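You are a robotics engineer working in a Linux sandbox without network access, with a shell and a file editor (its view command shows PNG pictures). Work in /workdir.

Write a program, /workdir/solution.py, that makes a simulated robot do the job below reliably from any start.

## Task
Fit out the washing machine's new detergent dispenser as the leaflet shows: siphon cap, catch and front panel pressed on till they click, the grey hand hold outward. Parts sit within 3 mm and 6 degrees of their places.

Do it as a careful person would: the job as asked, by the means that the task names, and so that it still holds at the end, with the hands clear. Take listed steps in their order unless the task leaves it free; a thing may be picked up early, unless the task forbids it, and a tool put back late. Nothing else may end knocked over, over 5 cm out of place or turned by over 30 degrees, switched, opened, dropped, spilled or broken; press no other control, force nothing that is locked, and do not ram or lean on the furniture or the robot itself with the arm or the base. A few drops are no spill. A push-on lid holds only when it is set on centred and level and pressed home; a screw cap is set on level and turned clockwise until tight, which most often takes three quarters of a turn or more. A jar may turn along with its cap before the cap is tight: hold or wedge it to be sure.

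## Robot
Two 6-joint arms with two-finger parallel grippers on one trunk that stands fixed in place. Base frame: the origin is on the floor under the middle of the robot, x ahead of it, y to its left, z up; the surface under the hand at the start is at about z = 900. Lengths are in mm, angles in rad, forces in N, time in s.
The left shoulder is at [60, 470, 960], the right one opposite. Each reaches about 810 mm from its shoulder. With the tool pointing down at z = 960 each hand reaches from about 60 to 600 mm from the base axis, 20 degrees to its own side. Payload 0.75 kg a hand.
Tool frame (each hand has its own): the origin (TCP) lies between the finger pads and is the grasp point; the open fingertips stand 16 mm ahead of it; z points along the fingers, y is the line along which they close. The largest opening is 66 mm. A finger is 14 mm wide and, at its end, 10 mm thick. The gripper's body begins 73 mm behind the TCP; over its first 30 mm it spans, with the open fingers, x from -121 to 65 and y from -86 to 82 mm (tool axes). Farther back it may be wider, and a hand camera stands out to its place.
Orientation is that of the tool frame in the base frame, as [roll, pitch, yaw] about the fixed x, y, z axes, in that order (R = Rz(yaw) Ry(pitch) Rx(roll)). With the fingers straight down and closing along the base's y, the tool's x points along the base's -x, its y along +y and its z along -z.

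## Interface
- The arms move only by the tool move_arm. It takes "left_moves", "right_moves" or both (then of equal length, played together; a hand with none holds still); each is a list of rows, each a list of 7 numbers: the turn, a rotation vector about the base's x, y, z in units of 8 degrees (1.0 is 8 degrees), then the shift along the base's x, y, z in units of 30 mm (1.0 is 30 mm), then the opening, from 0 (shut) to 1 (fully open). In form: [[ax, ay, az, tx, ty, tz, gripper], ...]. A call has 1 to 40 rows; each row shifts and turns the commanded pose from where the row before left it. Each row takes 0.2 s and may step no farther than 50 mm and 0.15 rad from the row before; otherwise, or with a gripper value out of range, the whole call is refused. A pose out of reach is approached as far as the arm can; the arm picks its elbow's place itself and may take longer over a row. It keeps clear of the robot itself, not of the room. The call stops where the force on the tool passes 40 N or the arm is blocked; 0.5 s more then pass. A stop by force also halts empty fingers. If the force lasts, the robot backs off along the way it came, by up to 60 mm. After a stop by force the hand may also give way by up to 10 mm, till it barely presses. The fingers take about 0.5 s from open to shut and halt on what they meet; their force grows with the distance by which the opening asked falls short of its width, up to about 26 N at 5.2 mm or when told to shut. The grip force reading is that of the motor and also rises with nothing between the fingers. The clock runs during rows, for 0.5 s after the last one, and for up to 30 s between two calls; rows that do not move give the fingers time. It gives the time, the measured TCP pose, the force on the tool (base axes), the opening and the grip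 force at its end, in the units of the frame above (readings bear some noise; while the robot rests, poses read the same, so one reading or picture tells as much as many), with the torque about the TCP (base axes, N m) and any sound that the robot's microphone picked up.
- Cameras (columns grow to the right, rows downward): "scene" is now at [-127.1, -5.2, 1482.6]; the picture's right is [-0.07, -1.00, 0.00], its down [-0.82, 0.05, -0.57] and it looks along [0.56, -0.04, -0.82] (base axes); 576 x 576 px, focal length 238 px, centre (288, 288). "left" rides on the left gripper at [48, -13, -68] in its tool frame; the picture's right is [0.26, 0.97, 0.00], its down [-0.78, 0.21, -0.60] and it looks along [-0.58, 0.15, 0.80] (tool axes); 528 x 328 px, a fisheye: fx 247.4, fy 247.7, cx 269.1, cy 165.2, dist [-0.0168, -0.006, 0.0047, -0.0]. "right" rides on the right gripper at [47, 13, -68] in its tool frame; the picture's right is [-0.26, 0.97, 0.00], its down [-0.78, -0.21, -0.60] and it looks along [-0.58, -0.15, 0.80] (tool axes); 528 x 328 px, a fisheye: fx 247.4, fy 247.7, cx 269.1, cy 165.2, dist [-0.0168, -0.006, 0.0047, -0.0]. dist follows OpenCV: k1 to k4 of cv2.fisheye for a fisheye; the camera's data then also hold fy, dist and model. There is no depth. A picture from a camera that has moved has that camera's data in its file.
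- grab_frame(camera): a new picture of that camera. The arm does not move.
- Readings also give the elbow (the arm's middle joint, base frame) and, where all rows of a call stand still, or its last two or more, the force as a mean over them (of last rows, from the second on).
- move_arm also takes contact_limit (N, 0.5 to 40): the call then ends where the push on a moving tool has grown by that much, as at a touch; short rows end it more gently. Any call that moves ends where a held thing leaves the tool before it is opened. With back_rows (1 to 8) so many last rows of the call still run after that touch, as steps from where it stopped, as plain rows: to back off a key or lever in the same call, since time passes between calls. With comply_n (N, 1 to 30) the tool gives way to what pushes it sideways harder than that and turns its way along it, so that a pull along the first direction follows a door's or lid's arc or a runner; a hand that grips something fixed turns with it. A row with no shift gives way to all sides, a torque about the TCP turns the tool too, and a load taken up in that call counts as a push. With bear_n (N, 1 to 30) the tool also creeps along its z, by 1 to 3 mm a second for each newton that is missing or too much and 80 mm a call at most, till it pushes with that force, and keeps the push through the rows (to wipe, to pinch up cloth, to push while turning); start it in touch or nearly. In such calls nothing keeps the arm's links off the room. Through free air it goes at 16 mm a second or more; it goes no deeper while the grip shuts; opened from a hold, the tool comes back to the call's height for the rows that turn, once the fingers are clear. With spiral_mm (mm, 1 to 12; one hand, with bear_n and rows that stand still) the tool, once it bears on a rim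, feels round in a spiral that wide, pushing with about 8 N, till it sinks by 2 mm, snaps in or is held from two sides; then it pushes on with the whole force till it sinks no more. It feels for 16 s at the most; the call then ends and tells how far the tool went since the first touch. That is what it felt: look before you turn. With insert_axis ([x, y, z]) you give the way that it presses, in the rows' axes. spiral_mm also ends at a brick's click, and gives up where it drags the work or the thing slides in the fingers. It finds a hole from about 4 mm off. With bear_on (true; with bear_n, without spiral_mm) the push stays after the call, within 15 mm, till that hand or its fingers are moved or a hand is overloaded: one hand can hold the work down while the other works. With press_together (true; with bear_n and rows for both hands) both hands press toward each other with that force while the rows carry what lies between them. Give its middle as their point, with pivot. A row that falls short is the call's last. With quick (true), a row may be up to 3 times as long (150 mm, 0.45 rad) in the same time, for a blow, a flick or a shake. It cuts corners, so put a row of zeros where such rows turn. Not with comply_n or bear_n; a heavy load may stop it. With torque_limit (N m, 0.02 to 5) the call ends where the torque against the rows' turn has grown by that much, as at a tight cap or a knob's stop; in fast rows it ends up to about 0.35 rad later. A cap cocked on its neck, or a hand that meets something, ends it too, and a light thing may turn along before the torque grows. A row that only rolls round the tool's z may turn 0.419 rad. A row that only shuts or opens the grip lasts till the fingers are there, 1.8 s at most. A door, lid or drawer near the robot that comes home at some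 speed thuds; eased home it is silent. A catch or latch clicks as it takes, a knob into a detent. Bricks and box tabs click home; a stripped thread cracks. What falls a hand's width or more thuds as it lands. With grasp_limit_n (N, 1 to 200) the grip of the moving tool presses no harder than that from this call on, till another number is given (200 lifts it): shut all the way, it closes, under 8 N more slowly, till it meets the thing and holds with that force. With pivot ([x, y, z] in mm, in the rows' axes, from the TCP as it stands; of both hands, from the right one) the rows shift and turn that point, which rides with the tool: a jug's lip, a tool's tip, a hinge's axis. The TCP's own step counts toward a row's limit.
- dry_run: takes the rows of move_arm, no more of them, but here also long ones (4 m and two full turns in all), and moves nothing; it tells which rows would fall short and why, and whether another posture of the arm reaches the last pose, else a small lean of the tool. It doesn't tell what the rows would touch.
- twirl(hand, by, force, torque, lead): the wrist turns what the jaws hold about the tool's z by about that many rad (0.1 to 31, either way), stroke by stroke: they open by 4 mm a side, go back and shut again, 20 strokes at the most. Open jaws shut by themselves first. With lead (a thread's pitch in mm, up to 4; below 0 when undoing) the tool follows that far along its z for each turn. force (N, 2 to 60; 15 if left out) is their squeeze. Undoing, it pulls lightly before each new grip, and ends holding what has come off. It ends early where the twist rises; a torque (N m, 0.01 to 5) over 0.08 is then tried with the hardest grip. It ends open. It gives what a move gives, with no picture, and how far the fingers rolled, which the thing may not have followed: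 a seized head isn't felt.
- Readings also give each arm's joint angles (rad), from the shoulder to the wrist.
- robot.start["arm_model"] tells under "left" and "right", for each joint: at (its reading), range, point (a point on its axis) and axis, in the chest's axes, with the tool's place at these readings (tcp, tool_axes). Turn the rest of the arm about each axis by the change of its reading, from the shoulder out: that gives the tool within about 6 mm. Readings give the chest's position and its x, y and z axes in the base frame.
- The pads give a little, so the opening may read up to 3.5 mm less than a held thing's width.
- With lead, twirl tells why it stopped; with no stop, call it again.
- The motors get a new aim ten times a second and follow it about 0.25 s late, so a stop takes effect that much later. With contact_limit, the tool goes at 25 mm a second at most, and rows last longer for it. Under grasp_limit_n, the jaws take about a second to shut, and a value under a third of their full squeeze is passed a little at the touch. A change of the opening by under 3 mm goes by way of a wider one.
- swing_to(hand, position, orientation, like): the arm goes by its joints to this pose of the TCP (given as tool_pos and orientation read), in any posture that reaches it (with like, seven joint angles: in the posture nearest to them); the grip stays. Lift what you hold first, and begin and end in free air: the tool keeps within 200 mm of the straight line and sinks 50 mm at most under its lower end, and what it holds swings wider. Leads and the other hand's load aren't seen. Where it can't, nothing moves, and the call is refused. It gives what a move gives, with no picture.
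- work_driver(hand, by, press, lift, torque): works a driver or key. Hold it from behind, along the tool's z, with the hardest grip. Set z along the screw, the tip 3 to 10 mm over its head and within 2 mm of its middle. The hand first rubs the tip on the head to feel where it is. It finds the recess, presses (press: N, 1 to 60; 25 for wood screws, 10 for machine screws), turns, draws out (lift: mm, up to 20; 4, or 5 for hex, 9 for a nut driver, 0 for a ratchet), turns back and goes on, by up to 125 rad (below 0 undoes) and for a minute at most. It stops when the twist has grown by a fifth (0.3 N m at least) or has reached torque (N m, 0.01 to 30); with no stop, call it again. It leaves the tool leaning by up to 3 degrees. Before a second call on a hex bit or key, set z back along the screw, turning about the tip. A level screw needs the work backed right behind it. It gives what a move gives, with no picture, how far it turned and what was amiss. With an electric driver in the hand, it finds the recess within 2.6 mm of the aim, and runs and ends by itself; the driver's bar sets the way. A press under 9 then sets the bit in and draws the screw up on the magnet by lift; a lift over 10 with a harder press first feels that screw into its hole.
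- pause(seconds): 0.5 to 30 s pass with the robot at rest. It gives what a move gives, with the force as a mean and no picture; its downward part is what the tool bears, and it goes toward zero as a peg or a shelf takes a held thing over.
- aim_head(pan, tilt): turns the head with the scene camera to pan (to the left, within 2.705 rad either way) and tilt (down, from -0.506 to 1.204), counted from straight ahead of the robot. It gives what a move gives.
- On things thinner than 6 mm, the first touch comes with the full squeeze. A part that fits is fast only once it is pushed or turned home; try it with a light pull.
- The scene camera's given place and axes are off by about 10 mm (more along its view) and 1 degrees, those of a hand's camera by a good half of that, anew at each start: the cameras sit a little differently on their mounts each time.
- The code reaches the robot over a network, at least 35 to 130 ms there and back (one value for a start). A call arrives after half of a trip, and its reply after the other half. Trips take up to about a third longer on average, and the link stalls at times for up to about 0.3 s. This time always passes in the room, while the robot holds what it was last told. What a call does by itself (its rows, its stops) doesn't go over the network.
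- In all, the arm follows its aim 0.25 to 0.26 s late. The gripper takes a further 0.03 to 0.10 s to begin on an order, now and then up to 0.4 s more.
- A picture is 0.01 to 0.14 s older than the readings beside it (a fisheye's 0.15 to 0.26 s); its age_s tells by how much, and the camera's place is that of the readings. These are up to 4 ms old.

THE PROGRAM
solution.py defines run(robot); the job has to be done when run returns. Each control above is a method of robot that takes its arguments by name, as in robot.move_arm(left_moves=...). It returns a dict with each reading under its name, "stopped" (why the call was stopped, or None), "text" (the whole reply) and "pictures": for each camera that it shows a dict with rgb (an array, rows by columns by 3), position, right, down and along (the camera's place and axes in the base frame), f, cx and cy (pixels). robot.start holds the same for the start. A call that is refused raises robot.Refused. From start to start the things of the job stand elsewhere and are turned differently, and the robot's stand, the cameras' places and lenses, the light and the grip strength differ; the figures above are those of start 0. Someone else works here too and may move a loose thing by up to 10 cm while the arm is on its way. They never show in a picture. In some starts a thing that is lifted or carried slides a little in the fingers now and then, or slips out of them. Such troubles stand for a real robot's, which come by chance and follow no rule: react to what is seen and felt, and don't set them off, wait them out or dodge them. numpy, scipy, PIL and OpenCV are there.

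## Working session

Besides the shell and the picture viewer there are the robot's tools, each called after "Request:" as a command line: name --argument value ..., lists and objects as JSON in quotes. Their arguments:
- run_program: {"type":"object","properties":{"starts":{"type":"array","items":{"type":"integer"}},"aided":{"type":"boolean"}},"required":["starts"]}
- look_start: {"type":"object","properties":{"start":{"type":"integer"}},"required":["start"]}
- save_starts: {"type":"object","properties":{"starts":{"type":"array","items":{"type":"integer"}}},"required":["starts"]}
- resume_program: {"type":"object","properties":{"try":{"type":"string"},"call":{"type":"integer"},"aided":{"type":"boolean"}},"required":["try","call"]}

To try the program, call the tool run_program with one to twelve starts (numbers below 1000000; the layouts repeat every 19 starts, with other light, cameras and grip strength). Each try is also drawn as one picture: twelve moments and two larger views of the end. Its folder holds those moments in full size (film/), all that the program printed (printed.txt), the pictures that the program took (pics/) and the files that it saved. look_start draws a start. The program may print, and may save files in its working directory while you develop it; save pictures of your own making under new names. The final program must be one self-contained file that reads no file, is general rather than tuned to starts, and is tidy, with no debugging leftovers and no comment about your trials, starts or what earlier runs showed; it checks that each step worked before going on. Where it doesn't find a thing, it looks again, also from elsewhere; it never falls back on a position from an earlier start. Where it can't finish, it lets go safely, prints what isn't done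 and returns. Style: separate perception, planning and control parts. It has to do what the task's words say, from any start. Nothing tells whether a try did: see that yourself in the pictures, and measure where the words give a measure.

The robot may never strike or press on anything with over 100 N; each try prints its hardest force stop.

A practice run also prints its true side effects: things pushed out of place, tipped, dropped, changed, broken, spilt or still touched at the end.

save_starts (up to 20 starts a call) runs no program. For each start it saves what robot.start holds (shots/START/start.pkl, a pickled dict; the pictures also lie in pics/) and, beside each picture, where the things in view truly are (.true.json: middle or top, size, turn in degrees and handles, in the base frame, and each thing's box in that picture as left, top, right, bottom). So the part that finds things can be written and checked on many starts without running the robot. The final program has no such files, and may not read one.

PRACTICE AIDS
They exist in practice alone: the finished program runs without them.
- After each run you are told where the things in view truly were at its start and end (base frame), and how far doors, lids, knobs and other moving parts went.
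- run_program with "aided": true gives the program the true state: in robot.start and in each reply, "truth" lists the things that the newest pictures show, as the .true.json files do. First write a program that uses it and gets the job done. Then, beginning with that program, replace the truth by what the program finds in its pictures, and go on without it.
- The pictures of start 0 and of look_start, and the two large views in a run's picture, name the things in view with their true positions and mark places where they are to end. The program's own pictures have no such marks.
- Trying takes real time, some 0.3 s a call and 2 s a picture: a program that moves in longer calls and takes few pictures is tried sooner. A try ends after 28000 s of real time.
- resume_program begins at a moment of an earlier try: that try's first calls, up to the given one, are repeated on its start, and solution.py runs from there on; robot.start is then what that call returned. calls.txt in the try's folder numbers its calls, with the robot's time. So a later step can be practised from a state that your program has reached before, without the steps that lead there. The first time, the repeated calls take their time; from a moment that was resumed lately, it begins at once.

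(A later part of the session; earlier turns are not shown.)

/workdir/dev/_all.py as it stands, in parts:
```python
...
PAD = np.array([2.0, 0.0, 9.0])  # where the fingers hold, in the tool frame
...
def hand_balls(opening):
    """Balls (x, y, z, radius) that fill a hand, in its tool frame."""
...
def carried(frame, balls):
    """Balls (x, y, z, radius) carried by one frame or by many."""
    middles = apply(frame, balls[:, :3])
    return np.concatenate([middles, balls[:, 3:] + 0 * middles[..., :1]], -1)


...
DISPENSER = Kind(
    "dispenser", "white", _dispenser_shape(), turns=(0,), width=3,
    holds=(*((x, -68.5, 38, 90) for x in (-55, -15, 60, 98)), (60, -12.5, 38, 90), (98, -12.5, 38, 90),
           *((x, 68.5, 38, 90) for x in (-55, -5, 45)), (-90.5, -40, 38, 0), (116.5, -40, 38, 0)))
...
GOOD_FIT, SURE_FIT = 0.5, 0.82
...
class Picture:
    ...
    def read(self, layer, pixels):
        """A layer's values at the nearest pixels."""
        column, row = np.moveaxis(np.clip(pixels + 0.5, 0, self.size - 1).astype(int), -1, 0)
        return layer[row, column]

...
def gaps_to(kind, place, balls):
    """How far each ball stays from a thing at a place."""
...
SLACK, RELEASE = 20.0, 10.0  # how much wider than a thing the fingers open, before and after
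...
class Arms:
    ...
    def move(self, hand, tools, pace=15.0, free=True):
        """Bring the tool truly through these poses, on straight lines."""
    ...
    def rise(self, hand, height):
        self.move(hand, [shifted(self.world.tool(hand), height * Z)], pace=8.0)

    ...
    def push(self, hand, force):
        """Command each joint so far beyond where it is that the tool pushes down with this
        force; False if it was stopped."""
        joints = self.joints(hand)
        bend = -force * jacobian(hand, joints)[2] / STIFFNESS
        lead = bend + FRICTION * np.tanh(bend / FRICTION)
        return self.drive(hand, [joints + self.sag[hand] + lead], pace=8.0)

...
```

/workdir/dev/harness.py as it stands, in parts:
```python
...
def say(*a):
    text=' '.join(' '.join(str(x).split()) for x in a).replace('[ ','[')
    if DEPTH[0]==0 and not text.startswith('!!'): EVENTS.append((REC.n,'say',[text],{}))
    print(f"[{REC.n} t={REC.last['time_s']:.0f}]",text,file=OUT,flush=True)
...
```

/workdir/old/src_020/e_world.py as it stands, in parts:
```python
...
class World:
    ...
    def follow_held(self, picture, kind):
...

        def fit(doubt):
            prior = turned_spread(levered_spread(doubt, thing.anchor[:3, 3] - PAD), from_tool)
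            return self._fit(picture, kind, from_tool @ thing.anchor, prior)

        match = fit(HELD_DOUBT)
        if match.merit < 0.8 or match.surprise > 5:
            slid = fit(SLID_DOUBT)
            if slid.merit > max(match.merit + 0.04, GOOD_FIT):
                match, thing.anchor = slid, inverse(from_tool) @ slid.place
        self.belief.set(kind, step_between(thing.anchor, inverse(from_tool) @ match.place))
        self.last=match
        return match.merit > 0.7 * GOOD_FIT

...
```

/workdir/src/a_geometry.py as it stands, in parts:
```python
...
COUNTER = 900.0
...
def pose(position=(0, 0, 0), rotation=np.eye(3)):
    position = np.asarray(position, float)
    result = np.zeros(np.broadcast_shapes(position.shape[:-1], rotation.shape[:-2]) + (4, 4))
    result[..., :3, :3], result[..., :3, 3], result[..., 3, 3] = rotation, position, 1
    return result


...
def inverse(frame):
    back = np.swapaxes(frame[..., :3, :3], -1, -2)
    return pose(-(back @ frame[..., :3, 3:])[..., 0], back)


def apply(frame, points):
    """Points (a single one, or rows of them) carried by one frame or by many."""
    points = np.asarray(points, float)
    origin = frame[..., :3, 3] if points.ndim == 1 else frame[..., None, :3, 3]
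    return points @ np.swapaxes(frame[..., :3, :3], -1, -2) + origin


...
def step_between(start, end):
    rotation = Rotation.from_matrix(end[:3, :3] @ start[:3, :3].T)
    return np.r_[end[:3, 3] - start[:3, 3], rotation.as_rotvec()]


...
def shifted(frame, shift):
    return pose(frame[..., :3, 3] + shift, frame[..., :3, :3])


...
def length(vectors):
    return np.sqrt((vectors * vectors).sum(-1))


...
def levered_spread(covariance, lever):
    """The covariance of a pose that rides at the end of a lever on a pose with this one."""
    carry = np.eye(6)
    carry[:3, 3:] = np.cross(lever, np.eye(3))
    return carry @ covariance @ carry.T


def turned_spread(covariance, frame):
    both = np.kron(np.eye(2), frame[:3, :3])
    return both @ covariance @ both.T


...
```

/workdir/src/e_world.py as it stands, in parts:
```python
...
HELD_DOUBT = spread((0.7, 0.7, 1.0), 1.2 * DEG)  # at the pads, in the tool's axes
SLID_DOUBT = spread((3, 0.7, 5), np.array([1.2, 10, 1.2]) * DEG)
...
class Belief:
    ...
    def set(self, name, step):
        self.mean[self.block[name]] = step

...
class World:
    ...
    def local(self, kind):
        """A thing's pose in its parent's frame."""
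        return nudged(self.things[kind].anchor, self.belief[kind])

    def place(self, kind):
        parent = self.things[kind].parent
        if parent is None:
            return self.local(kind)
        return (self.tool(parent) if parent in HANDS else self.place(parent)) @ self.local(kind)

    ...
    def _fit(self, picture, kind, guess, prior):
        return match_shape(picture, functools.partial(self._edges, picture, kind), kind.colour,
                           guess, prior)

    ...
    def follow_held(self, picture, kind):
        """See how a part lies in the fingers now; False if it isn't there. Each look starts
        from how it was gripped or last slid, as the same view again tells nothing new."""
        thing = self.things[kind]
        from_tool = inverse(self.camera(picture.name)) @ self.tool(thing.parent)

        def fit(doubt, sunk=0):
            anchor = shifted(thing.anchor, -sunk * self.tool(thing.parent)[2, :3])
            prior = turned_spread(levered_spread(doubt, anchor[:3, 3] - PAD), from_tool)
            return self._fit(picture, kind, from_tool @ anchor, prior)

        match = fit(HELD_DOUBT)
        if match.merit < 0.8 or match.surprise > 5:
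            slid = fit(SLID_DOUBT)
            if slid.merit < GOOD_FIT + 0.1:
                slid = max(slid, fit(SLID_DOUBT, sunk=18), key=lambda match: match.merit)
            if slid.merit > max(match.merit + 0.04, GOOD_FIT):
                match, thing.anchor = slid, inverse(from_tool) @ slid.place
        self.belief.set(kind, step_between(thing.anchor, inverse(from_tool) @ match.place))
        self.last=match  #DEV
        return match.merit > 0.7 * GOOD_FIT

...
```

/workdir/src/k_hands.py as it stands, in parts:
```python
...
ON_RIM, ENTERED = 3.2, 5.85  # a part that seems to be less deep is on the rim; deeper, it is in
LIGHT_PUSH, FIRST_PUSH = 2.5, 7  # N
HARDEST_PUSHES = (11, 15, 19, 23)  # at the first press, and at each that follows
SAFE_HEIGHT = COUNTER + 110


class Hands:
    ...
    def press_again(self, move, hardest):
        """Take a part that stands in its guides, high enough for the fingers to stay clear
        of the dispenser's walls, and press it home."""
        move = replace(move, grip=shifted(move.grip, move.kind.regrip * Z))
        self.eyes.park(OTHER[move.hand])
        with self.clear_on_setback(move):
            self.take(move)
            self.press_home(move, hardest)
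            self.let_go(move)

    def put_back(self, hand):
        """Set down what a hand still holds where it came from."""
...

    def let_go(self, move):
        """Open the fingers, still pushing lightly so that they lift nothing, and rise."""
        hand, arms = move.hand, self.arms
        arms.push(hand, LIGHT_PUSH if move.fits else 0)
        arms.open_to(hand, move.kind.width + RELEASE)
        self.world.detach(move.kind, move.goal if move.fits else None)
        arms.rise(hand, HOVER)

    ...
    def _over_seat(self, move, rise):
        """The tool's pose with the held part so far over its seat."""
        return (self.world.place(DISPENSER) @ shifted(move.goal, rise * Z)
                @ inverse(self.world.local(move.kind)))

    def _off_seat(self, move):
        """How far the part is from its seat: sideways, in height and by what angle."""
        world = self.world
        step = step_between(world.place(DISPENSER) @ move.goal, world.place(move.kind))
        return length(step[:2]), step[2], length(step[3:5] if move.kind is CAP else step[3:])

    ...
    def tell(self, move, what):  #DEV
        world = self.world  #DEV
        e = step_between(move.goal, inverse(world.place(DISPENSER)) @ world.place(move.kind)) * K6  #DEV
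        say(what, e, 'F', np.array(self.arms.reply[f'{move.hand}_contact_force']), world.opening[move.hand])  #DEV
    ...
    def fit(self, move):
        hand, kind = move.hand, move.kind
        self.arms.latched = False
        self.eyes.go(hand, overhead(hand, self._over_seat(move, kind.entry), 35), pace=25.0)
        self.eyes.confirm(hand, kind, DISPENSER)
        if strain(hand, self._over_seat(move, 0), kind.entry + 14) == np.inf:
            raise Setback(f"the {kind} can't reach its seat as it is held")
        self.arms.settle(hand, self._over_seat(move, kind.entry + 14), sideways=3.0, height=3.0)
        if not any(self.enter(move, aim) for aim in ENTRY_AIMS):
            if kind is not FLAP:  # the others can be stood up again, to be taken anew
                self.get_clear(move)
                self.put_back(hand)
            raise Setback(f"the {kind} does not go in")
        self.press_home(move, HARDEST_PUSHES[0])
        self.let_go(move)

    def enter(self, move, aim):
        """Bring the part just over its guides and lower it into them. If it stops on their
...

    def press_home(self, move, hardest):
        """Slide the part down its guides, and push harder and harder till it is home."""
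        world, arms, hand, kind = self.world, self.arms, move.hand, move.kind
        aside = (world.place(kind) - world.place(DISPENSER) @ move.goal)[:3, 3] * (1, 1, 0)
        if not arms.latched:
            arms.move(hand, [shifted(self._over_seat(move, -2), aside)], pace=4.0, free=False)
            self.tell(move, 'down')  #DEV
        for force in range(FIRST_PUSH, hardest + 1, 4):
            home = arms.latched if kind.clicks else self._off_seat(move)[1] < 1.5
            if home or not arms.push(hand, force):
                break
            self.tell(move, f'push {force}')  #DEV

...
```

```bash
cd /workdir && python3 - <<'EOF'
import re
p='src/e_world.py'
s=open(p).read()
old=s[s.index("        def fit(doubt, sunk=0):"):s.index("        self.belief.set(kind, step_between(thing.anchor, inverse(from_tool) @ match.place))")]
new='''        def fit(doubt):
            prior = turned_spread(levered_spread(doubt, thing.anchor[:3, 3] - PAD), from_tool)
            return self._fit(picture, kind, from_tool @ thing.anchor, prior)

        match = fit(HELD_DOUBT)
        if match.merit < 0.8 or match.surprise > 5:
            slid, middle = fit(SLID_DOUBT), kind.shape.bounds.mean(0)
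            way = length(apply(slid.place, middle) - apply(match.place, middle))
            say('slid?', kind, round(match.merit, 2), round(slid.merit, 2), round(way, 1))  #DEV
            if slid.merit > max(match.merit + 0.03 + 0.006 * way, GOOD_FIT):
                match, thing.anchor = slid, inverse(from_tool) @ slid.place
'''
s=s.replace(old,new)
open(p,'w').write(s)

p='src/k_hands.py'
s=open(p).read()
s=s.replace('''SAFE_HEIGHT = COUNTER + 110
''','''FINGER_ROOM = 4.0  # fingers that open closer to the dispenser's walls may wedge between them
SAFE_HEIGHT = COUNTER + 110
''')
s=s.replace('''            self.press_home(move, hardest)
            self.let_go(move)

    def put_back''','''            self.press_home(move, hardest)
            self.let_go(move, LIGHT_PUSH)

    def put_back''')
s=s.replace('''    def let_go(self, move):
        """Open the fingers, still pushing lightly so that they lift nothing, and rise."""
        hand, arms = move.hand, self.arms
        arms.push(hand, LIGHT_PUSH if move.fits else 0)
''','''    def let_go(self, move, push=0.0):
        """Open the fingers and rise. After a press, a light push keeps them from lifting the part."""
        hand, arms = move.hand, self.arms
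        arms.push(hand, push)
''')
s=s.replace('''        self.press_home(move, HARDEST_PUSHES[0])
        self.let_go(move)

    def enter''','''        rise = self._cramped(move) if kind.clicks and not self.arms.latched else 0
        if rise:  # it is pressed home with a higher grip
            self._slide_down(move, rise)
            self.let_go(move)
        else:
            self.press_home(move, HARDEST_PUSHES[0])
            self.let_go(move, LIGHT_PUSH)

    def _cramped(self, move):
        """How far over its seat the part must stay for the fingers to have room."""
        kind, rises = move.kind, np.arange(0, move.kind.entry - ENTERED)
        tools = shifted(move.goal, rises[:, None] * Z) @ inverse(self.world.local(kind))
        gaps = gaps_to(DISPENSER, pose(), carried(tools, hand_balls(kind.width + RELEASE))).min(-1)
        say('gaps', kind, gaps[:12].round(1))  #DEV
        return rises[np.argmax(gaps >= min(FINGER_ROOM, gaps.max()))]

    def enter''')
old=s[s.index("    def press_home("):s.index("        for force in range(FIRST_PUSH")]
new='''    def _slide_down(self, move, rise):
        """Lower the part along its guides till it is aimed so far over its seat."""
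        world = self.world
        aside = (world.place(move.kind) - world.place(DISPENSER) @ move.goal)[:3, 3] * (1, 1, 0)
        if self._off_seat(move)[1] > rise + 1:
            self.arms.move(move.hand, [shifted(self._over_seat(move, rise), aside)], 4.0, free=False)
        self.tell(move, 'down')  #DEV

    def press_home(self, move, hardest):
        """Slide the part down its guides, and push harder and harder till it is home."""
        arms, hand, kind = self.arms, move.hand, move.kind
        if not arms.latched:
            self._slide_down(move, -2)
'''
s=s.replace(old,new)
open(p,'w').write(s)
EOF
git diff --stat 2>/dev/null; diff old/src_033/k_hands.py src/k_hands.py; cat dev/build.py; grep -n "def shifted" -A8 src/a_geometry.py
```

```text
9a10
> FINGER_ROOM = 4.0  # fingers that open closer to the dispenser's walls may wedge between them
40c41
<             self.let_go(move)
---
>             self.let_go(move, LIGHT_PUSH)
92,93c93,94
<     def let_go(self, move):
<         """Open the fingers, still pushing lightly so that they lift nothing, and rise."""
---
>     def let_go(self, move, push=0.0):
>         """Open the fingers and rise. After a press, a light push keeps them from lifting the part."""
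95c96
<         arms.push(hand, LIGHT_PUSH if move.fits else 0)
---
>         arms.push(hand, push)
157,158c158,172
<         self.press_home(move, HARDEST_PUSHES[0])
<         self.let_go(move)
---
>         rise = self._cramped(move) if kind.clicks and not self.arms.latched else 0
>         if rise:  # it is pressed home with a higher grip
>             self._slide_down(move, rise)
>             self.let_go(move)
>         else:
>             self.press_home(move, HARDEST_PUSHES[0])
>             self.let_go(move, LIGHT_PUSH)
> 
>     def _cramped(self, move):
>         """How far over its seat the part must stay for the fingers to have room."""
>         kind, rises = move.kind, np.arange(0, move.kind.entry - ENTERED)
>         tools = shifted(move.goal, rises[:, None] * Z) @ inverse(self.world.local(kind))
>         gaps = gaps_to(DISPENSER, pose(), carried(tools, hand_balls(kind.width + RELEASE))).min(-1)
>         say('gaps', kind, gaps[:12].round(1))  #DEV
>         return rises[np.argmax(gaps >= min(FINGER_ROOM, gaps.max()))]
184a199,206
>     def _slide_down(self, move, rise):
>         """Lower the part along its guides till it is aimed so far over its seat."""
>         world = self.world
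>         aside = (world.place(move.kind) - world.place(DISPENSER) @ move.goal)[:3, 3] * (1, 1, 0)
>         if self._off_seat(move)[1] > rise + 1:
>             self.arms.move(move.hand, [shifted(self._over_seat(move, rise), aside)], 4.0, free=False)
>         self.tell(move, 'down')  #DEV
> 
187,188c209
<         world, arms, hand, kind = self.world, self.arms, move.hand, move.kind
<         aside = (world.place(kind) - world.place(DISPENSER) @ move.goal)[:3, 3] * (1, 1, 0)
---
>         arms, hand, kind = self.arms, move.hand, move.kind
190,191c211
<             arms.move(hand, [shifted(self._over_seat(move, -2), aside)], pace=4.0, free=False)
<             self.tell(move, 'down')  #DEV
---
>             self._slide_down(move, -2)
import glob,sys
src=''.join(open(f).read() for f in sorted(glob.glob('/workdir/src/*.py')))
if len(sys.argv)==1: out=''.join(l for l in src.splitlines(True) if not l.rstrip().endswith('#DEV')).rstrip()+'\n'
else:
    out=src.replace('def run(robot)','def job(robot)')+'\nimport sys,glob\n'+open('/workdir/dev/tools.py').read()+'\n'+open('/workdir/dev/harness.py').read()
    if sys.argv[1]!='dev': out+=open(sys.argv[1]).read()
open('/workdir/solution.py','w').write(out); compile(out,'s','exec'); print(len(out.split('\n')),'lines')
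79:def shifted(frame, shift):
80-    return pose(frame[..., :3, 3] + shift, frame[..., :3, :3])
81-
82-
83-def yaw_of(frame):
84-    return np.arctan2(frame[..., 1, 0], frame[..., 0, 0])
85-
86-
87-def wrapped(angle):
```

```bash
cd /workdir && cat dev/harness.py | head -60; sed -n 1,40p dev/tools.py; python3 dev/build.py dev
```

```text
# ---- dev harness
import pickle,time,traceback,json
np.set_printoptions(suppress=True,precision=1,linewidth=190)
class Recorder:
    def __init__(s,robot):
        s.robot=robot; s.Refused=robot.Refused; s.start=robot.start; s.log=[('start',{},s.slim(robot.start))]; s.truth={t['name']:t for t in robot.start.get('truth',[])}; s.last=robot.start; s.n=0; s.fresh=[]
    def slim(s,r):
        r=dict(r)
        if 'pictures' in r: r['pictures']={c:{**p,'rgb':cv2.imencode('.png',p['rgb'],[cv2.IMWRITE_PNG_COMPRESSION,1])[1]} for c,p in r['pictures'].items()}
        return r
    def note(s,name,r):
        if name=='grab_frame': s.fresh=r.get('truth',[]); s.moved(); s.truth.update({t['name']:t for t in s.fresh})
        else:
            s.last=r; extra=[l for l in r['text'].split('\n') if not l.startswith(('time_s','left_','right_','chest','head pan','stops so far','left joints allow','right joints allow'))]
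            if extra or r['stopped']: say('!!',extra)
    def moved(s):
        for t in s.fresh:
            o=s.truth.get(t['name'])
            if o and 'centre' in t and not (WORLD and any(TN[k] in t['name'] and (th.parent is not None or k in TOUCHED) for k,th in WORLD[0].things.items())):
                d=np.array(t['centre'])-o['centre']; dy=wrapped((t.get('yaw',0)-o.get('yaw',0))*DEG)/DEG
                if length(d)>5 or abs(dy)>8 and 'siphon' not in t['name']: say('!! TRUTH',t['name'],'moved',d,round(dy),'to',np.array(t['centre']))
        for k in list(TOUCHED):
            if tr_of(s.fresh,k): TOUCHED.discard(k)
    def __getattr__(s,name):
        def call(**k):
            r=getattr(s.robot,name)(**k); s.log.append((name,k,s.slim(r))); s.n+=1; s.note(name,r)
            return r
        return call
WORLD=[]; TOUCHED=set(); REC=None; OUT=None; EVENTS=[]; PICS=None
def say(*a):
    text=' '.join(' '.join(str(x).split()) for x in a).replace('[ ','[')
    if DEPTH[0]==0 and not text.startswith('!!'): EVENTS.append((REC.n,'say',[text],{}))
    print(f"[{REC.n} t={REC.last['time_s']:.0f}]",text,file=OUT,flush=True)
DEPTH=[0]
def _enc(a):
    if isinstance(a,Kind): return ('K',a.name)
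    if isinstance(a,Picture): return ('P',a.name,a.n)
    if isinstance(a,dict) and ('rgb' in a or 'time_s' in a): return ('R',)
    if isinstance(a,dict): return ('D',[(_enc(k),v) for k,v in a.items()])
    return ('V',a)
def _hook():
    track0=World.track
    def track(self,picture,kind,*a,**k):
        m0=World._match; got=[]; A0=self.things[kind].anchor
        def m(self,*a,**k): r=m0(self,*a,**k); got.append(r); return r
        World._match=m
        try: ok=track0(self,picture,kind,*a,**k)
        finally: World._match=m0
        g,pr,sl,ma=got[-1] if got else (inverse(self.camera(picture.name))@self.tool(self.things[kind].parent)@A0,0,0,self.last)
        e=tr_err(self,REC.fresh,kind) if REC.fresh else None
        if e is not None and kind is not DISPENSER and self.things[kind].parent is not None and tr_of(REC.fresh,DISPENSER) and length((self.place(kind)-self.place(DISPENSER))[:2,3])<150: e=f'{e} rel {e-tr_err(self,REC.fresh,DISPENSER)}'
        say(f'see {picture.name[0]} {kind.name[:5]} {"ok" if ok else "NO"} q={ma.quality:.2f} s={ma.surprise:.0f} n={ma.count} d={length(ma.place[:3,3]):.0f}',*([] if e is None else ['err',e]),*(['step',step_between(g,ma.place)*K6] if ma.surprise>8 or self.things[kind].anchor is not A0 else []))
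        if PICS is not None: PICS(self,picture,kind,ma)
        return ok
    World.track=track
    def wrap(name):
        f=getattr(World,name)
        def g(self,*a,**k):
            if DEPTH[0]==0: EVENTS.append((REC.n,name,[_enc(x) for x in a],k))
np.set_printoptions(suppress=True,precision=2,linewidth=190)
K6=np.array([1,1,1,57.3,57.3,57.3])
TN={DISPENSER:'white detergent',PANEL:'front panel',COVER:'softener cover',CATCH:'release catch',FLAP:'liquid flap',CAP:'siphon cap',STAND:'flap stand'}
def tr_of(T,kind):
    for t in T:
        if TN[kind] in t['name']: return t
def tr_pose(t,kind):
    if 'yaw' not in t: return None
    return pose([*t['centre'][:2],t['foot_top_z'][0]],about(Z,t['yaw']*DEG))@pose((4,0,0) if kind is PANEL else (0,0,0))
def tr_err(W,T,kind):
    t=tr_of(T,kind)
    if t is None or kind not in W.things: return None
    a,b=tr_pose(t,kind),W.place(kind); per=360/len(kind.turns); dy=((yaw_of(b)-yaw_of(a))/DEG+per/2)%per-per/2
    return np.r_[apply(b,kind.shape.middle*(1,1,kind is not DISPENSER))-[*t['centre'][:2],900 if kind is DISPENSER else (2*t['centre'][2]+sum(t['foot_top_z']))/4],0 if kind is CAP else dy]
def shot_things(n):
    T={}
    for f in glob.glob(f'/workdir/shots/{n}/pics/*.true.json'):
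        for t in json.load(open(f))['things']: T[t['name']]=t
    return list(T.values())
COLS={DISPENSER:(0,0,255),PANEL:(0,140,255),STAND:(0,255,255)}
def overlay(W,pic,sc=2,flip=None,raw=None,text=''):
    rgb=pic.rgb if raw is None else raw
    im=cv2.resize(np.ascontiguousarray(rgb[:,:,::-1]).clip(0,255).astype(np.uint8),None,fx=sc,fy=sc,interpolation=cv2.INTER_CUBIC); cam=W.camera(pic.name)
    def dots(uv,col):
        for u in uv[pic.shows(uv,0)]: cv2.circle(im,(int(round((u[0]+.5)*sc-.5)),int(round((u[1]+.5)*sc-.5))),0 if sc<1.5 else 1,col,-1)
    for k in W.things:
        T=inverse(cam)@W.place(k); e=k.shape.edges_from(inverse(T)[:3,3]); P=apply(T,e.point); P=P[~W.hidden(pic.name,cam[:3,3],apply(cam,P),k)]
        dots(pic.project(P),COLS.get(k,(0,255,255) if k is COVER else (0,0,255)))
    for h in HANDS: dots(pic.project(apply(inverse(cam)@W.tool(h),finger_edges(W.opening[h]).point[::2])),(0,255,0))
    if flip if flip is not None else (pic.name!='scene' and cam[2,1]>0): im=np.ascontiguousarray(im[::-1,::-1])
    cv2.putText(im,text,(4,16),0,.55,(0,0,0),3); cv2.putText(im,text,(4,16),0,.55,(0,255,255),1); return im
def grid(t,out,cols=2):
    H=max(a.shape[0] for a in t);Wd=max(a.shape[1] for a in t)
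    t=[np.pad(a,((0,H-a.shape[0]),(0,Wd-a.shape[1]),(0,0))) for a in t]
    while len(t)%cols: t.append(np.zeros_like(t[0]))
    cv2.imwrite(out,np.vstack([np.hstack(t[i:i+cols]) for i in range(0,len(t),cols)]))
2335 lines
```

Request:
run_program --starts '[65,68,71]'

```text
start 65: the program ran to its end; ended at 696 s after 528 calls; force stops 0; side effects: none; picture: runs/035_start65/film.png
truly, at the start (base frame, mm): white detergent dispenser middle [432.0, 278.0, 925.0], turned -9.0 degrees; blue liquid flap middle [509.0, -309.0, 936.0], turned -107.0 degrees; purple softener cover middle [463.0, -214.0, 914.0], turned 93.0 degrees; blue siphon cap middle [455.0, -122.0, 926.0], turned -121.0 degrees; green release catch middle [317.0, -97.0, 911.0], turned -83.0 degrees; dispenser front panel middle [456.0, 48.0, 934.0], turned 32.0 degrees; floor spray bottle head middle [639.0, 267.0, 1036.0], turned -78.0 degrees; floor spray bottle trigger middle [632.0, 297.0, 1114.0], turned to -0.0 degrees (shut 0.0, open 20.0); floor spray bottle middle [640.0, 260.0, 1003.0], turned -78.0 degrees; oven mode dial middle [249.0, -260.0, 798.0], turned to 0.0 degrees (shut 0.0, open 270.0); flap stand middle [509.0, -309.0, 911.0], turned -107.0 degrees; top drawer middle [506.0, 135.0, 772.0], slid to 0.0 (shut 0.0, open 475.0)
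truly, at the end (base frame, mm): white detergent dispenser middle [392.0, -92.0, 925.0], turned -74.0 degrees; blue liquid flap middle [362.0, -135.0, 934.0], turned -73.0 degrees; purple softener cover middle [395.0, -58.0, 948.0], turned 106.0 degrees; blue siphon cap middle [427.0, -166.0, 936.0], turned -127.0 degrees; green release catch middle [468.0, -162.0, 951.0], turned 106.0 degrees; dispenser front panel middle [360.0, 15.0, 940.0], turned -74.0 degrees; leaflet middle [412.0, 631.0, 1033.0], turned -88.0 degrees; oven temperature dial middle [249.0, -600.0, 798.0], turned to 0.0 degrees (shut 0.0, open 260.0); oven mode dial middle [249.0, -260.0, 798.0], turned to 0.0 degrees (shut 0.0, open 270.0)
truly, parts that move: floor spray bottle trigger turns from 0 (shut) to 20 (open) degrees: -0 at the start, -0 to -0 on the way, -0 at the end; oven mode dial turns from 0 (shut) to 270 (open) degrees: 0 at the start, 0 to 0 on the way, 0 at the end; top drawer slides from 0 (shut) to 475 (open) mm: 0 at the start, 0 to 0 on the way, 0 at the end; oven temperature dial turns from 0 (shut) to 260 (open) degrees: 0 at the start, 0 to 0 on the way, 0 at the end; second drawer slides from 0 (shut) to 475 (open) mm: 0 at the start, 0 to 0 on the way, 0 at the end; oven door turns from 0 (shut) to 88 (open) degrees: -0 at the start, -0 to -0 on the way, -0 at the end
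The right hand moves the siphon cap.
The right hand moves the catch.
The right hand moves the siphon cap.
The right hand moves the cover.
The left hand moves the front panel.
The right hand moves the front panel.
The left hand moves the dispenser.
The right hand fits the flap.
The right hand fits the siphon cap.
The right hand fits the cover.
The right hand fits the catch.
The catch is pressed again.
The right hand fits the front panel.
The front panel is pressed again.
All parts are fitted.
cpu 96

start 68: the program ran to its end; ended at 546 s after 386 calls; force stops 0; side effects: none; picture: runs/035_start68/film.png
truly, at the start (base frame, mm): white detergent dispenser middle [509.0, 155.0, 925.0], turned -85.0 degrees; blue liquid flap middle [466.0, -410.0, 936.0], turned -119.0 degrees; purple softener cover middle [430.0, -72.0, 914.0], turned 137.0 degrees; blue siphon cap middle [532.0, -272.0, 926.0], turned -99.0 degrees; green release catch middle [459.0, -526.0, 911.0], turned 110.0 degrees; dispenser front panel middle [510.0, -214.0, 934.0], turned 78.0 degrees; flap stand middle [465.0, -411.0, 911.0], turned -119.0 degrees; oven mode dial middle [299.0, -410.0, 798.0], turned to 0.0 degrees (shut 0.0, open 270.0); floor spray bottle trigger middle [682.0, 147.0, 1114.0], turned to -0.0 degrees (shut 0.0, open 20.0); floor spray bottle head middle [689.0, 117.0, 1036.0], turned -78.0 degrees; floor spray bottle middle [690.0, 110.0, 1003.0], turned -78.0 degrees
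truly, at the end (base frame, mm): white detergent dispenser middle [477.0, -93.0, 925.0], turned 166.0 degrees; blue liquid flap middle [455.0, -45.0, 934.0], turned -14.0 degrees; purple softener cover middle [506.0, -113.0, 948.0], turned 166.0 degrees; blue siphon cap middle [395.0, -86.0, 936.0], turned -129.0 degrees; green release catch middle [379.0, -123.0, 951.0], turned -14.0 degrees; dispenser front panel middle [586.0, -120.0, 940.0], turned 166.0 degrees; leaflet middle [457.0, 512.0, 1033.0], turned -92.0 degrees; oven mode dial middle [299.0, -410.0, 798.0], turned to 0.0 degrees (shut 0.0, open 270.0); flap stand middle [464.0, -412.0, 911.0], turned -119.0 degrees; oven temperature dial middle [299.0, -750.0, 798.0], turned to 0.0 degrees (shut 0.0, open 260.0)
truly, parts that move: oven mode dial turns from 0 (shut) to 270 (open) degrees: 0 at the start, 0 to 0 on the way, 0 at the end; floor spray bottle trigger turns from 0 (shut) to 20 (open) degrees: -0 at the start, -0 to -0 on the way, -0 at the end; oven temperature dial turns from 0 (shut) to 260 (open) degrees: 0 at the start, 0 to 0 on the way, 0 at the end; top drawer slides from 0 (shut) to 475 (open) mm: 0 at the start, 0 to 0 on the way, 0 at the end; second drawer slides from 0 (shut) to 475 (open) mm: 0 at the start, 0 to 0 on the way, 0 at the end; oven door turns from 0 (shut) to 88 (open) degrees: -0 at the start, -0 to -0 on the way, -0 at the end
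The right hand moves the cover.
The left hand moves the dispenser.
The right hand fits the flap.
The right hand fits the siphon cap.
The right hand fits the cover.
The right hand fits the catch.
The catch is pressed again.
The right hand moves the dispenser.
The right hand fits the front panel.
Setback: the front panel is not where it was.
The right hand fits the front panel.
The front panel is pressed again.
All parts are fitted.
cpu 66

start 71: the program ran to its end; ended at 450 s after 345 calls; force stops 0; side effects: none; picture: runs/035_start71/film.png
truly, at the start (base frame, mm): white detergent dispenser middle [423.0, 50.0, 925.0], turned -172.0 degrees; blue liquid flap middle [342.0, -469.0, 936.0], turned -106.0 degrees; purple softener cover middle [421.0, -122.0, 914.0], turned 14.0 degrees; blue siphon cap middle [328.0, -174.0, 926.0], turned -93.0 degrees; green release catch middle [446.0, -383.0, 911.0], turned -97.0 degrees; dispenser front panel middle [416.0, -230.0, 934.0], turned -77.0 degrees; leaflet middle [439.0, 407.0, 1033.0], turned -91.0 degrees; flap stand middle [342.0, -470.0, 911.0], turned -106.0 degrees; oven mode dial middle [249.0, -410.0, 798.0], turned to 0.0 degrees (shut 0.0, open 270.0); floor spray bottle trigger middle [632.0, 147.0, 1114.0], turned to -0.0 degrees (shut 0.0, open 20.0); floor spray bottle head middle [639.0, 117.0, 1036.0], turned -78.0 degrees; top drawer middle [506.0, -15.0, 772.0], slid to 0.0 (shut 0.0, open 475.0)
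truly, at the end (base frame, mm): white detergent dispenser middle [407.0, -64.0, 925.0], turned 164.0 degrees; blue liquid flap middle [386.0, -17.0, 934.0], turned -16.0 degrees; purple softener cover middle [434.0, -86.0, 948.0], turned 164.0 degrees; blue siphon cap middle [325.0, -55.0, 936.0], turned -105.0 degrees; green release catch middle [307.0, -91.0, 951.0], turned 163.0 degrees; dispenser front panel middle [514.0, -95.0, 940.0], turned 164.0 degrees; flap stand middle [342.0, -469.0, 911.0], turned -105.0 degrees; leaflet middle [439.0, 407.0, 1033.0], turned -91.0 degrees; oven mode dial middle [249.0, -410.0, 798.0], turned to 0.0 degrees (shut 0.0, open 270.0); oven temperature dial middle [248.0, -750.0, 798.0], turned to 0.0 degrees (shut 0.0, open 260.0)
truly, parts that move: oven mode dial turns from 0 (shut) to 270 (open) degrees: 0 at the start, 0 to 0 on the way, 0 at the end; floor spray bottle trigger turns from 0 (shut) to 20 (open) degrees: -0 at the start, -0 to -0 on the way, -0 at the end; top drawer slides from 0 (shut) to 475 (open) mm: 0 at the start, 0 to 0 on the way, 0 at the end; oven temperature dial turns from 0 (shut) to 260 (open) degrees: 0 at the start, 0 to 0 on the way, 0 at the end; second drawer slides from 0 (shut) to 475 (open) mm: 0 at the start, 0 to 0 on the way, 0 at the end
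The right hand moves the cover.
The left hand moves the dispenser.
The right hand fits the flap.
The right hand fits the siphon cap.
The right hand fits the cover.
The right hand fits the catch.
The catch is pressed again.
The right hand fits the front panel.
The front panel is pressed again.
All parts are fitted.
cpu 63
```

```bash
cd /workdir; for s in 65 68 71; do echo == $s; f=$(ls runs/035_start$s/*.txt | tr '\n' ' '); grep -h -E "gaps|slid\?|SETBACK|SEATED|JAM|DOUBT" $f | cut -c1-150 | head -70; done
```

```text
== 65
[26 t=58] slid? siphon cap 0.8 0.8 1.9
[45 t=81] slid? catch 0.77 0.82 0.7
[65 t=111] slid? siphon cap 0.72 0.72 0.3
[67 t=118] slid? siphon cap 0.66 0.71 2.5
[87 t=154] slid? cover 0.89 0.91 0.5
[109 t=192] slid? front panel 0.69 0.72 2.2
[128 t=223] slid? front panel 0.7 0.72 1.7
[165 t=285] slid? flap 0.69 0.71 0.2
[167 t=289] slid? flap 0.78 0.79 0.0
[169 t=291] slid? flap 0.78 0.79 0.2
[174 t=295] slid? flap 0.8 0.81 0.3
[183 t=303] slid? flap 0.78 0.79 0.2
[189 t=309] slid? flap 0.79 0.81 0.2
[197 t=316] slid? flap 0.78 0.8 0.2
[199 t=320] JAM flap [-1.1 0.5 40.2 0.2 0.1 0. ] F [-10.2 -11.9 3.4] 8.7
[201 t=322] slid? flap 0.79 0.8 0.2
[204 t=324] slid? flap 0.78 0.8 0.2
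[208 t=328] slid? flap 0.79 0.8 0.2
[210 t=330] slid? flap 0.8 0.81 0.3
[216 t=335] slid? flap 0.79 0.8 0.2
[218 t=338] JAM flap [-0.3 -0.2 40.3 0.2 -0. 0.1] F [-9.3 -11.3 2.9] 8.7
[220 t=340] slid? flap 0.78 0.79 0.2
[223 t=342] slid? flap 0.8 0.81 0.3
[227 t=346] slid? flap 0.77 0.78 0.2
[231 t=350] slid? flap 0.79 0.8 0.2
[233 t=351] slid? flap 0.78 0.8 0.3
[242 t=361] JAM flap [0.2 0.2 39.8 0.3 -0. 0.3] F [-4.9 -5.2 6.7] 8.7
[244 t=363] slid? flap 0.78 0.79 0.2
[247 t=366] slid? flap 0.78 0.78 0.2
[249 t=368] slid? flap 0.8 0.81 0.2
[251 t=369] slid? flap 0.8 0.81 0.2
[254 t=372] slid? flap 0.79 0.8 0.3
[257 t=376] JAM flap [-0.7 1.3 40. 0.3 -0.1 0.3] F [-5.3 -6. 5.4] 8.7
[259 t=378] slid? flap 0.79 0.8 0.2
[263 t=381] slid? flap 0.78 0.79 0.2
[266 t=384] slid? flap 0.79 0.79 0.2
[268 t=385] slid? flap 0.8 0.81 0.2
[271 t=388] slid? flap 0.79 0.79 0.2
[273 t=391] JAM flap [0.6 -0.6 40.3 0.1 -0. 0. ] F [-10.6 -12.3 3.3] 8.7
[275 t=393] slid? flap 0.78 0.79 0.2
[276 t=395] JAM flap [1. 1.4 40.2 -0. 0. -0.1] F [-10.3 -10. 3.3] 8.7
[278 t=397] slid? flap 0.8 0.81 0.2
[280 t=398] slid? flap 0.8 0.81 0.3
[283 t=401] slid? flap 0.77 0.79 0.2
[287 t=405] slid? flap 0.78 0.8 0.2
[289 t=407] slid? flap 0.78 0.8 0.3
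[292 t=411] JAM flap [-0.1 0.4 40.3 -0. -0. -0.1] F [-1.9 -2.8 9.2] 8.7
[294 t=413] slid? flap 0.8 0.81 0.3
[303 t=422] slid? flap 0.79 0.8 0.2
[305 t=423] slid? flap 0.78 0.79 0.2
[307 t=425] slid? flap 0.78 0.79 0.2
[309 t=426] slid? flap 0.79 0.79 0.2
[315 t=433] DOUBT flap [0.9 -1.2 38. -0. -0.2 -0. ] F [-3.4 -3.7 4.3] 8.7
[317 t=434] slid? flap 0.73 0.74 0.2
[322 t=443] SEATED flap True False [0.6 -0.6 -0.3 0.2 -0.2 -0.6] F [1.1 1.8 -8.2] 19.7
[335 t=464] slid? siphon cap 0.78 0.78 1.9
[345 t=474] gaps siphon cap [7.5 7.5 7.7 7.9 8.1 8.5 8.9 9.3 9.9 10.4 11. 11.7]
[350 t=481] SEATED siphon cap True True [0.1 0. -0.4 -1.1 -0.6 0. ] F [1.7 1.4 -9.1] 28.6
[363 t=498] slid? cover 0.89 0.9 1.1
[365 t=499] slid? cover 0.89 0.9 1.0
[370 t=504] slid? cover 0.85 0.91 1.3
[381 t=514] DOUBT cover [1.2 0.2 6.3 -0.2 -0.3 -0.2] F [-8.3 -7.7 -0.6] 8.6
[388 t=522] SEATED cover True False [0.8 -0.1 -0.5 0.5 -1.4 0.1] F [-0.4 -0.5 -9.5] 19.7
[399 t=538] slid? catch 0.76 0.76 0.0
[401 t=541] slid? catch 0.78 0.78 0.1
[406 t=545] slid? catch 0.77 0.76 0.1
[407 t=547] JAM catch [-0.9 -0.5 8.4 -0.4 0.4 0.2] F [-17.3 -9.6 -1.3] 16.1
[409 t=549] slid? catch 0.8 0.8 0.2
[412 t=552] slid? catch 0.77 0.78 0.2
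[417 t=556] slid? catch 0.79 0.8 0.1
== 68
[75 t=149] JAM flap [1. 2.1 40.7 -0.2 -0.1 0.4] F [-5.7 -4.5 7.5] 8.7
[87 t=160] DOUBT flap [-0.7 -0.8 38.3 -0. 0. 0. ] F [-4.6 -5.3 3.4] 8.7
[94 t=169] SEATED flap True False [-0.5 -0.6 -0.4 0.4 0.3 -0.6] F [-0.2 0.8 -8.2] 19.7
[106 t=184] slid? siphon cap 0.79 0.81 1.1
[108 t=189] slid? siphon cap 0.77 0.79 2.1
[112 t=193] slid? siphon cap 0.74 0.76 1.3
[114 t=195] slid? siphon cap 0.76 0.76 1.1
[116 t=197] slid? siphon cap 0.68 0.68 1.1
[116 t=197] gaps siphon cap [5.4 6. 6. 6. 6.1 6.4 6.7 7. 7.5 8. 8.6 9.2]
[121 t=205] SEATED siphon cap True True [0.3 0.4 -0.1 1.2 -0.9 -0. ] F [1.5 0.9 -7.4] 28.6
[135 t=224] slid? cover 0.9 0.91 0.6
[138 t=236] slid? cover 0.85 0.86 0.4
[141 t=239] slid? cover 0.86 0.87 0.4
[145 t=242] slid? cover 0.86 0.87 0.5
[149 t=246] slid? cover 0.85 0.87 0.2
[151 t=248] slid? cover 0.86 0.87 0.5
[154 t=250] slid? cover 0.84 0.86 0.2
[157 t=254] JAM cover [-0.5 0.3 12. -0. 0.3 0.1] F [-6.3 -5.1 5.5] 8.6
[159 t=256] slid? cover 0.86 0.88 0.4
[168 t=265] slid? cover 0.86 0.87 0.4
[172 t=269] slid? cover 0.85 0.87 0.3
[176 t=273] slid? cover 0.85 0.86 0.4
[178 t=274] slid? cover 0.85 0.86 0.2
[182 t=278] slid? cover 0.8 0.83 0.8
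[187 t=285] SEATED cover True False [0.4 0.7 0.1 0.5 1.3 -0.4] F [1.7 0.2 -7.4] 20.0
[200 t=312] slid? catch 0.77 0.77 1.1
[202 t=314] slid? catch 0.79 0.8 1.4
[209 t=322] slid? catch 0.79 0.81 1.6
[213 t=325] slid? catch 0.8 0.81 1.4
[220 t=332] slid? catch 0.79 0.81 1.7
[222 t=334] slid? catch 0.8 0.81 1.5
[227 t=340] JAM catch [-0.6 0.2 9.2 -0.1 0. -0.2] F [-5.8 -7. 3.5] 16.1
[229 t=342] slid? catch 0.79 0.81 1.7
[235 t=347] slid? catch 0.79 0.81 1.6
[237 t=349] slid? catch 0.79 0.81 1.6
[240 t=351] slid? catch 0.8 0.81 1.4
[242 t=354] JAM catch [1. -0.8 8.5 0.1 -0.2 0.2] F [-7.7 -7.2 2.2] 16.1
[253 t=364] slid? catch 0.8 0.81 1.7
[257 t=368] DOUBT catch [-0.6 -0.6 7.7 0.1 -0.1 0.1] F [-7.3 -7.8 3.6] 16.1
[258 t=369] JAM catch [0.1 -1.1 7. -0. -0.2 0.1] F [-8.4 -8.6 6.8] 16.1
[260 t=371] slid? catch 0.8 0.81 1.6
[277 t=388] slid? catch 0.8 0.8 1.6
[277 t=388] gaps catch [0.8 1.7 2.7 3.6 4.6 5.6]
[281 t=393] SEATED catch True False [0.2 -0.1 1.1 -0.3 0.4 0.3] F [1.9 0.9 -8.2] 26.9
[295 t=409] SEATED catch True True [-0. -0. 0.7 -0.3 -0.1 0.2] F [0.1 0.9 -7.4] 26.9
[324 t=454] SETBACK the front panel is not where it was
[340 t=489] slid? front panel 0.67 0.73 0.8
[343 t=492] slid? front panel 0.68 0.69 1.0
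[346 t=496] slid? front panel 0.69 0.82 3.0
[351 t=501] slid? front panel 0.64 0.82 2.5
[355 t=505] slid? front panel 0.67 0.67 0.3
[362 t=512] slid? front panel 0.65 0.66 0.2
[364 t=515] slid? front panel 0.68 0.66 0.2
[364 t=515] gaps front panel [-0.5 0.5 1.5 2.5 3.5 4.5 5.5 6.5 7.5 8.5 9.5 10.5]
[369 t=522] SEATED front panel True False [0.5 0.7 1.8 0.7 -1. 0.1] F [2.5 2.1 -6.4] 36.4
[385 t=541] SEATED front panel True True [-2.2 0.3 0.1 -0.5 2. 0. ] F [-0.1 -0.2 -7.2] 36.0
== 71
[70 t=132] JAM flap [-0.5 -1.2 40.4 -0.3 0. -0.1] F [-12. -16.9 0.9] 8.9
[90 t=154] SEATED flap True False [-0.6 -0.4 -0.4 0.1 0.2 -0.2] F [-1.3 -1.7 -9.5] 19.9
[105 t=171] slid? siphon cap 0.79 0.78 0.5
[123 t=187] slid? siphon cap 0.77 0.77 0.2
[123 t=187] gaps siphon cap [9.3 9.4 9.5 9.7 9.9 10.2 10.6 11. 11.5 12. 12.5 13.1]
[128 t=195] SEATED siphon cap True True [0. 0.6 0.3 1.5 -0.3 -0. ] F [-0.8 -1.9 -9.4] 28.6
[167 t=240] JAM cover [-0.2 -1. 11. -0.1 0.1 0.4] F [-3.2 -3.9 7.6] 8.5
[189 t=261] JAM cover [-0.5 -0.5 11.4 -0.2 0.3 0. ] F [-0.6 0.1 9.7] 8.5
[203 t=273] DOUBT cover [-0.8 1.7 6.9 0.3 -0. -0.1] F [1.8 2.8 6.2] 8.5
[205 t=274] slid? cover 0.76 0.77 0.1
[210 t=282] SEATED cover True False [0.7 0.5 0.2 0.4 0.9 -0.4] F [1. 0.2 -8. ] 19.9
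[221 t=302] slid? catch 0.79 0.79 0.1
[223 t=310] slid? catch 0.78 0.78 0.2
[225 t=312] slid? catch 0.77 0.79 0.2
[227 t=314] slid? catch 0.76 0.78 0.1
[229 t=315] slid? catch 0.76 0.77 0.4
[231 t=317] slid? catch 0.75 0.76 0.3
[233 t=318] slid? catch 0.76 0.76 0.4
[235 t=321] JAM catch [0.4 0.4 8.6 0.1 -0.4 0. ] F [-10.4 -15.2 4.1] 16.1
[237 t=323] slid? catch 0.77 0.77 0.1
[239 t=326] slid? catch 0.77 0.77 0.3
[239 t=326] gaps catch [-1.4 -0.5 0.4 1.4 2.3 3.3]
[243 t=331] SEATED catch True False [-0.5 -0.1 0.3 -0.4 2.3 -0.1] F [-1.3 -2.9 -10. ] 27.3
[255 t=344] SEATED catch True True [-0.5 -0. -0.4 0.1 1.6 -0.4] F [-0.9 -2.7 -9.6] 27.2
[267 t=361] slid? front panel 0.76 0.76 0.4
[269 t=367] slid? front panel 0.65 0.73 2.6
[271 t=370] slid? front panel 0.7 0.7 0.5
[276 t=374] slid? front panel 0.69 0.69 0.9
[281 t=380] slid? front panel 0.68 0.7 0.9
[285 t=383] slid? front panel 0.7 0.7 0.6
[287 t=385] slid? front panel 0.68 0.69 0.5
[288 t=387] JAM front panel [-1.6 -1.1 28.1 -0.2 0.1 0. ] F [-19.4 -13.8 -2.4] 25.4
[290 t=389] slid? front panel 0.67 0.68 1.0
[293 t=391] slid? front panel 0.68 0.69 1.0
[302 t=400] slid? front panel 0.69 0.69 0.9
[305 t=403] slid? front panel 0.68 0.69 0.9
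[314 t=412] slid? front panel 0.69 0.7 0.9
[323 t=422] DOUBT front panel [-0.5 1. 24.4 0.4 0.1 0.1] F [6.3 4. 6.2] 25.4
[325 t=423] slid? front panel 0.66 0.66 0.9
[325 t=423] gaps front panel [0.9 1.9 2.9 3.9 4.9 5.9 6.9 7.9 8.9 9.9 10.9 11.9]
[330 t=429] SEATED front panel True False [-1.4 0.3 0.9 0.1 1.8 0.2] F [-17.5 -12.9 -9.4] 36.4
[344 t=444] SEATED front panel True True [5.3 1.2 -0.4 -0.8 -3.2 -0.1] F [-23.5 -16.4 -9. ] 36.2
```

```bash
cd /workdir && python3 dev/build.py && cp solution.py old/final_036.py && rm -rf old/src_036 && cp -r src old/src_036 && grep -c "DEV\|say(" solution.py; python3 -m pyflakes solution.py 2>&1 | head; awk 'length>104' solution.py | wc -l
```

```text
2199 lines
0
python3.13: No module named pyflakes
0
```

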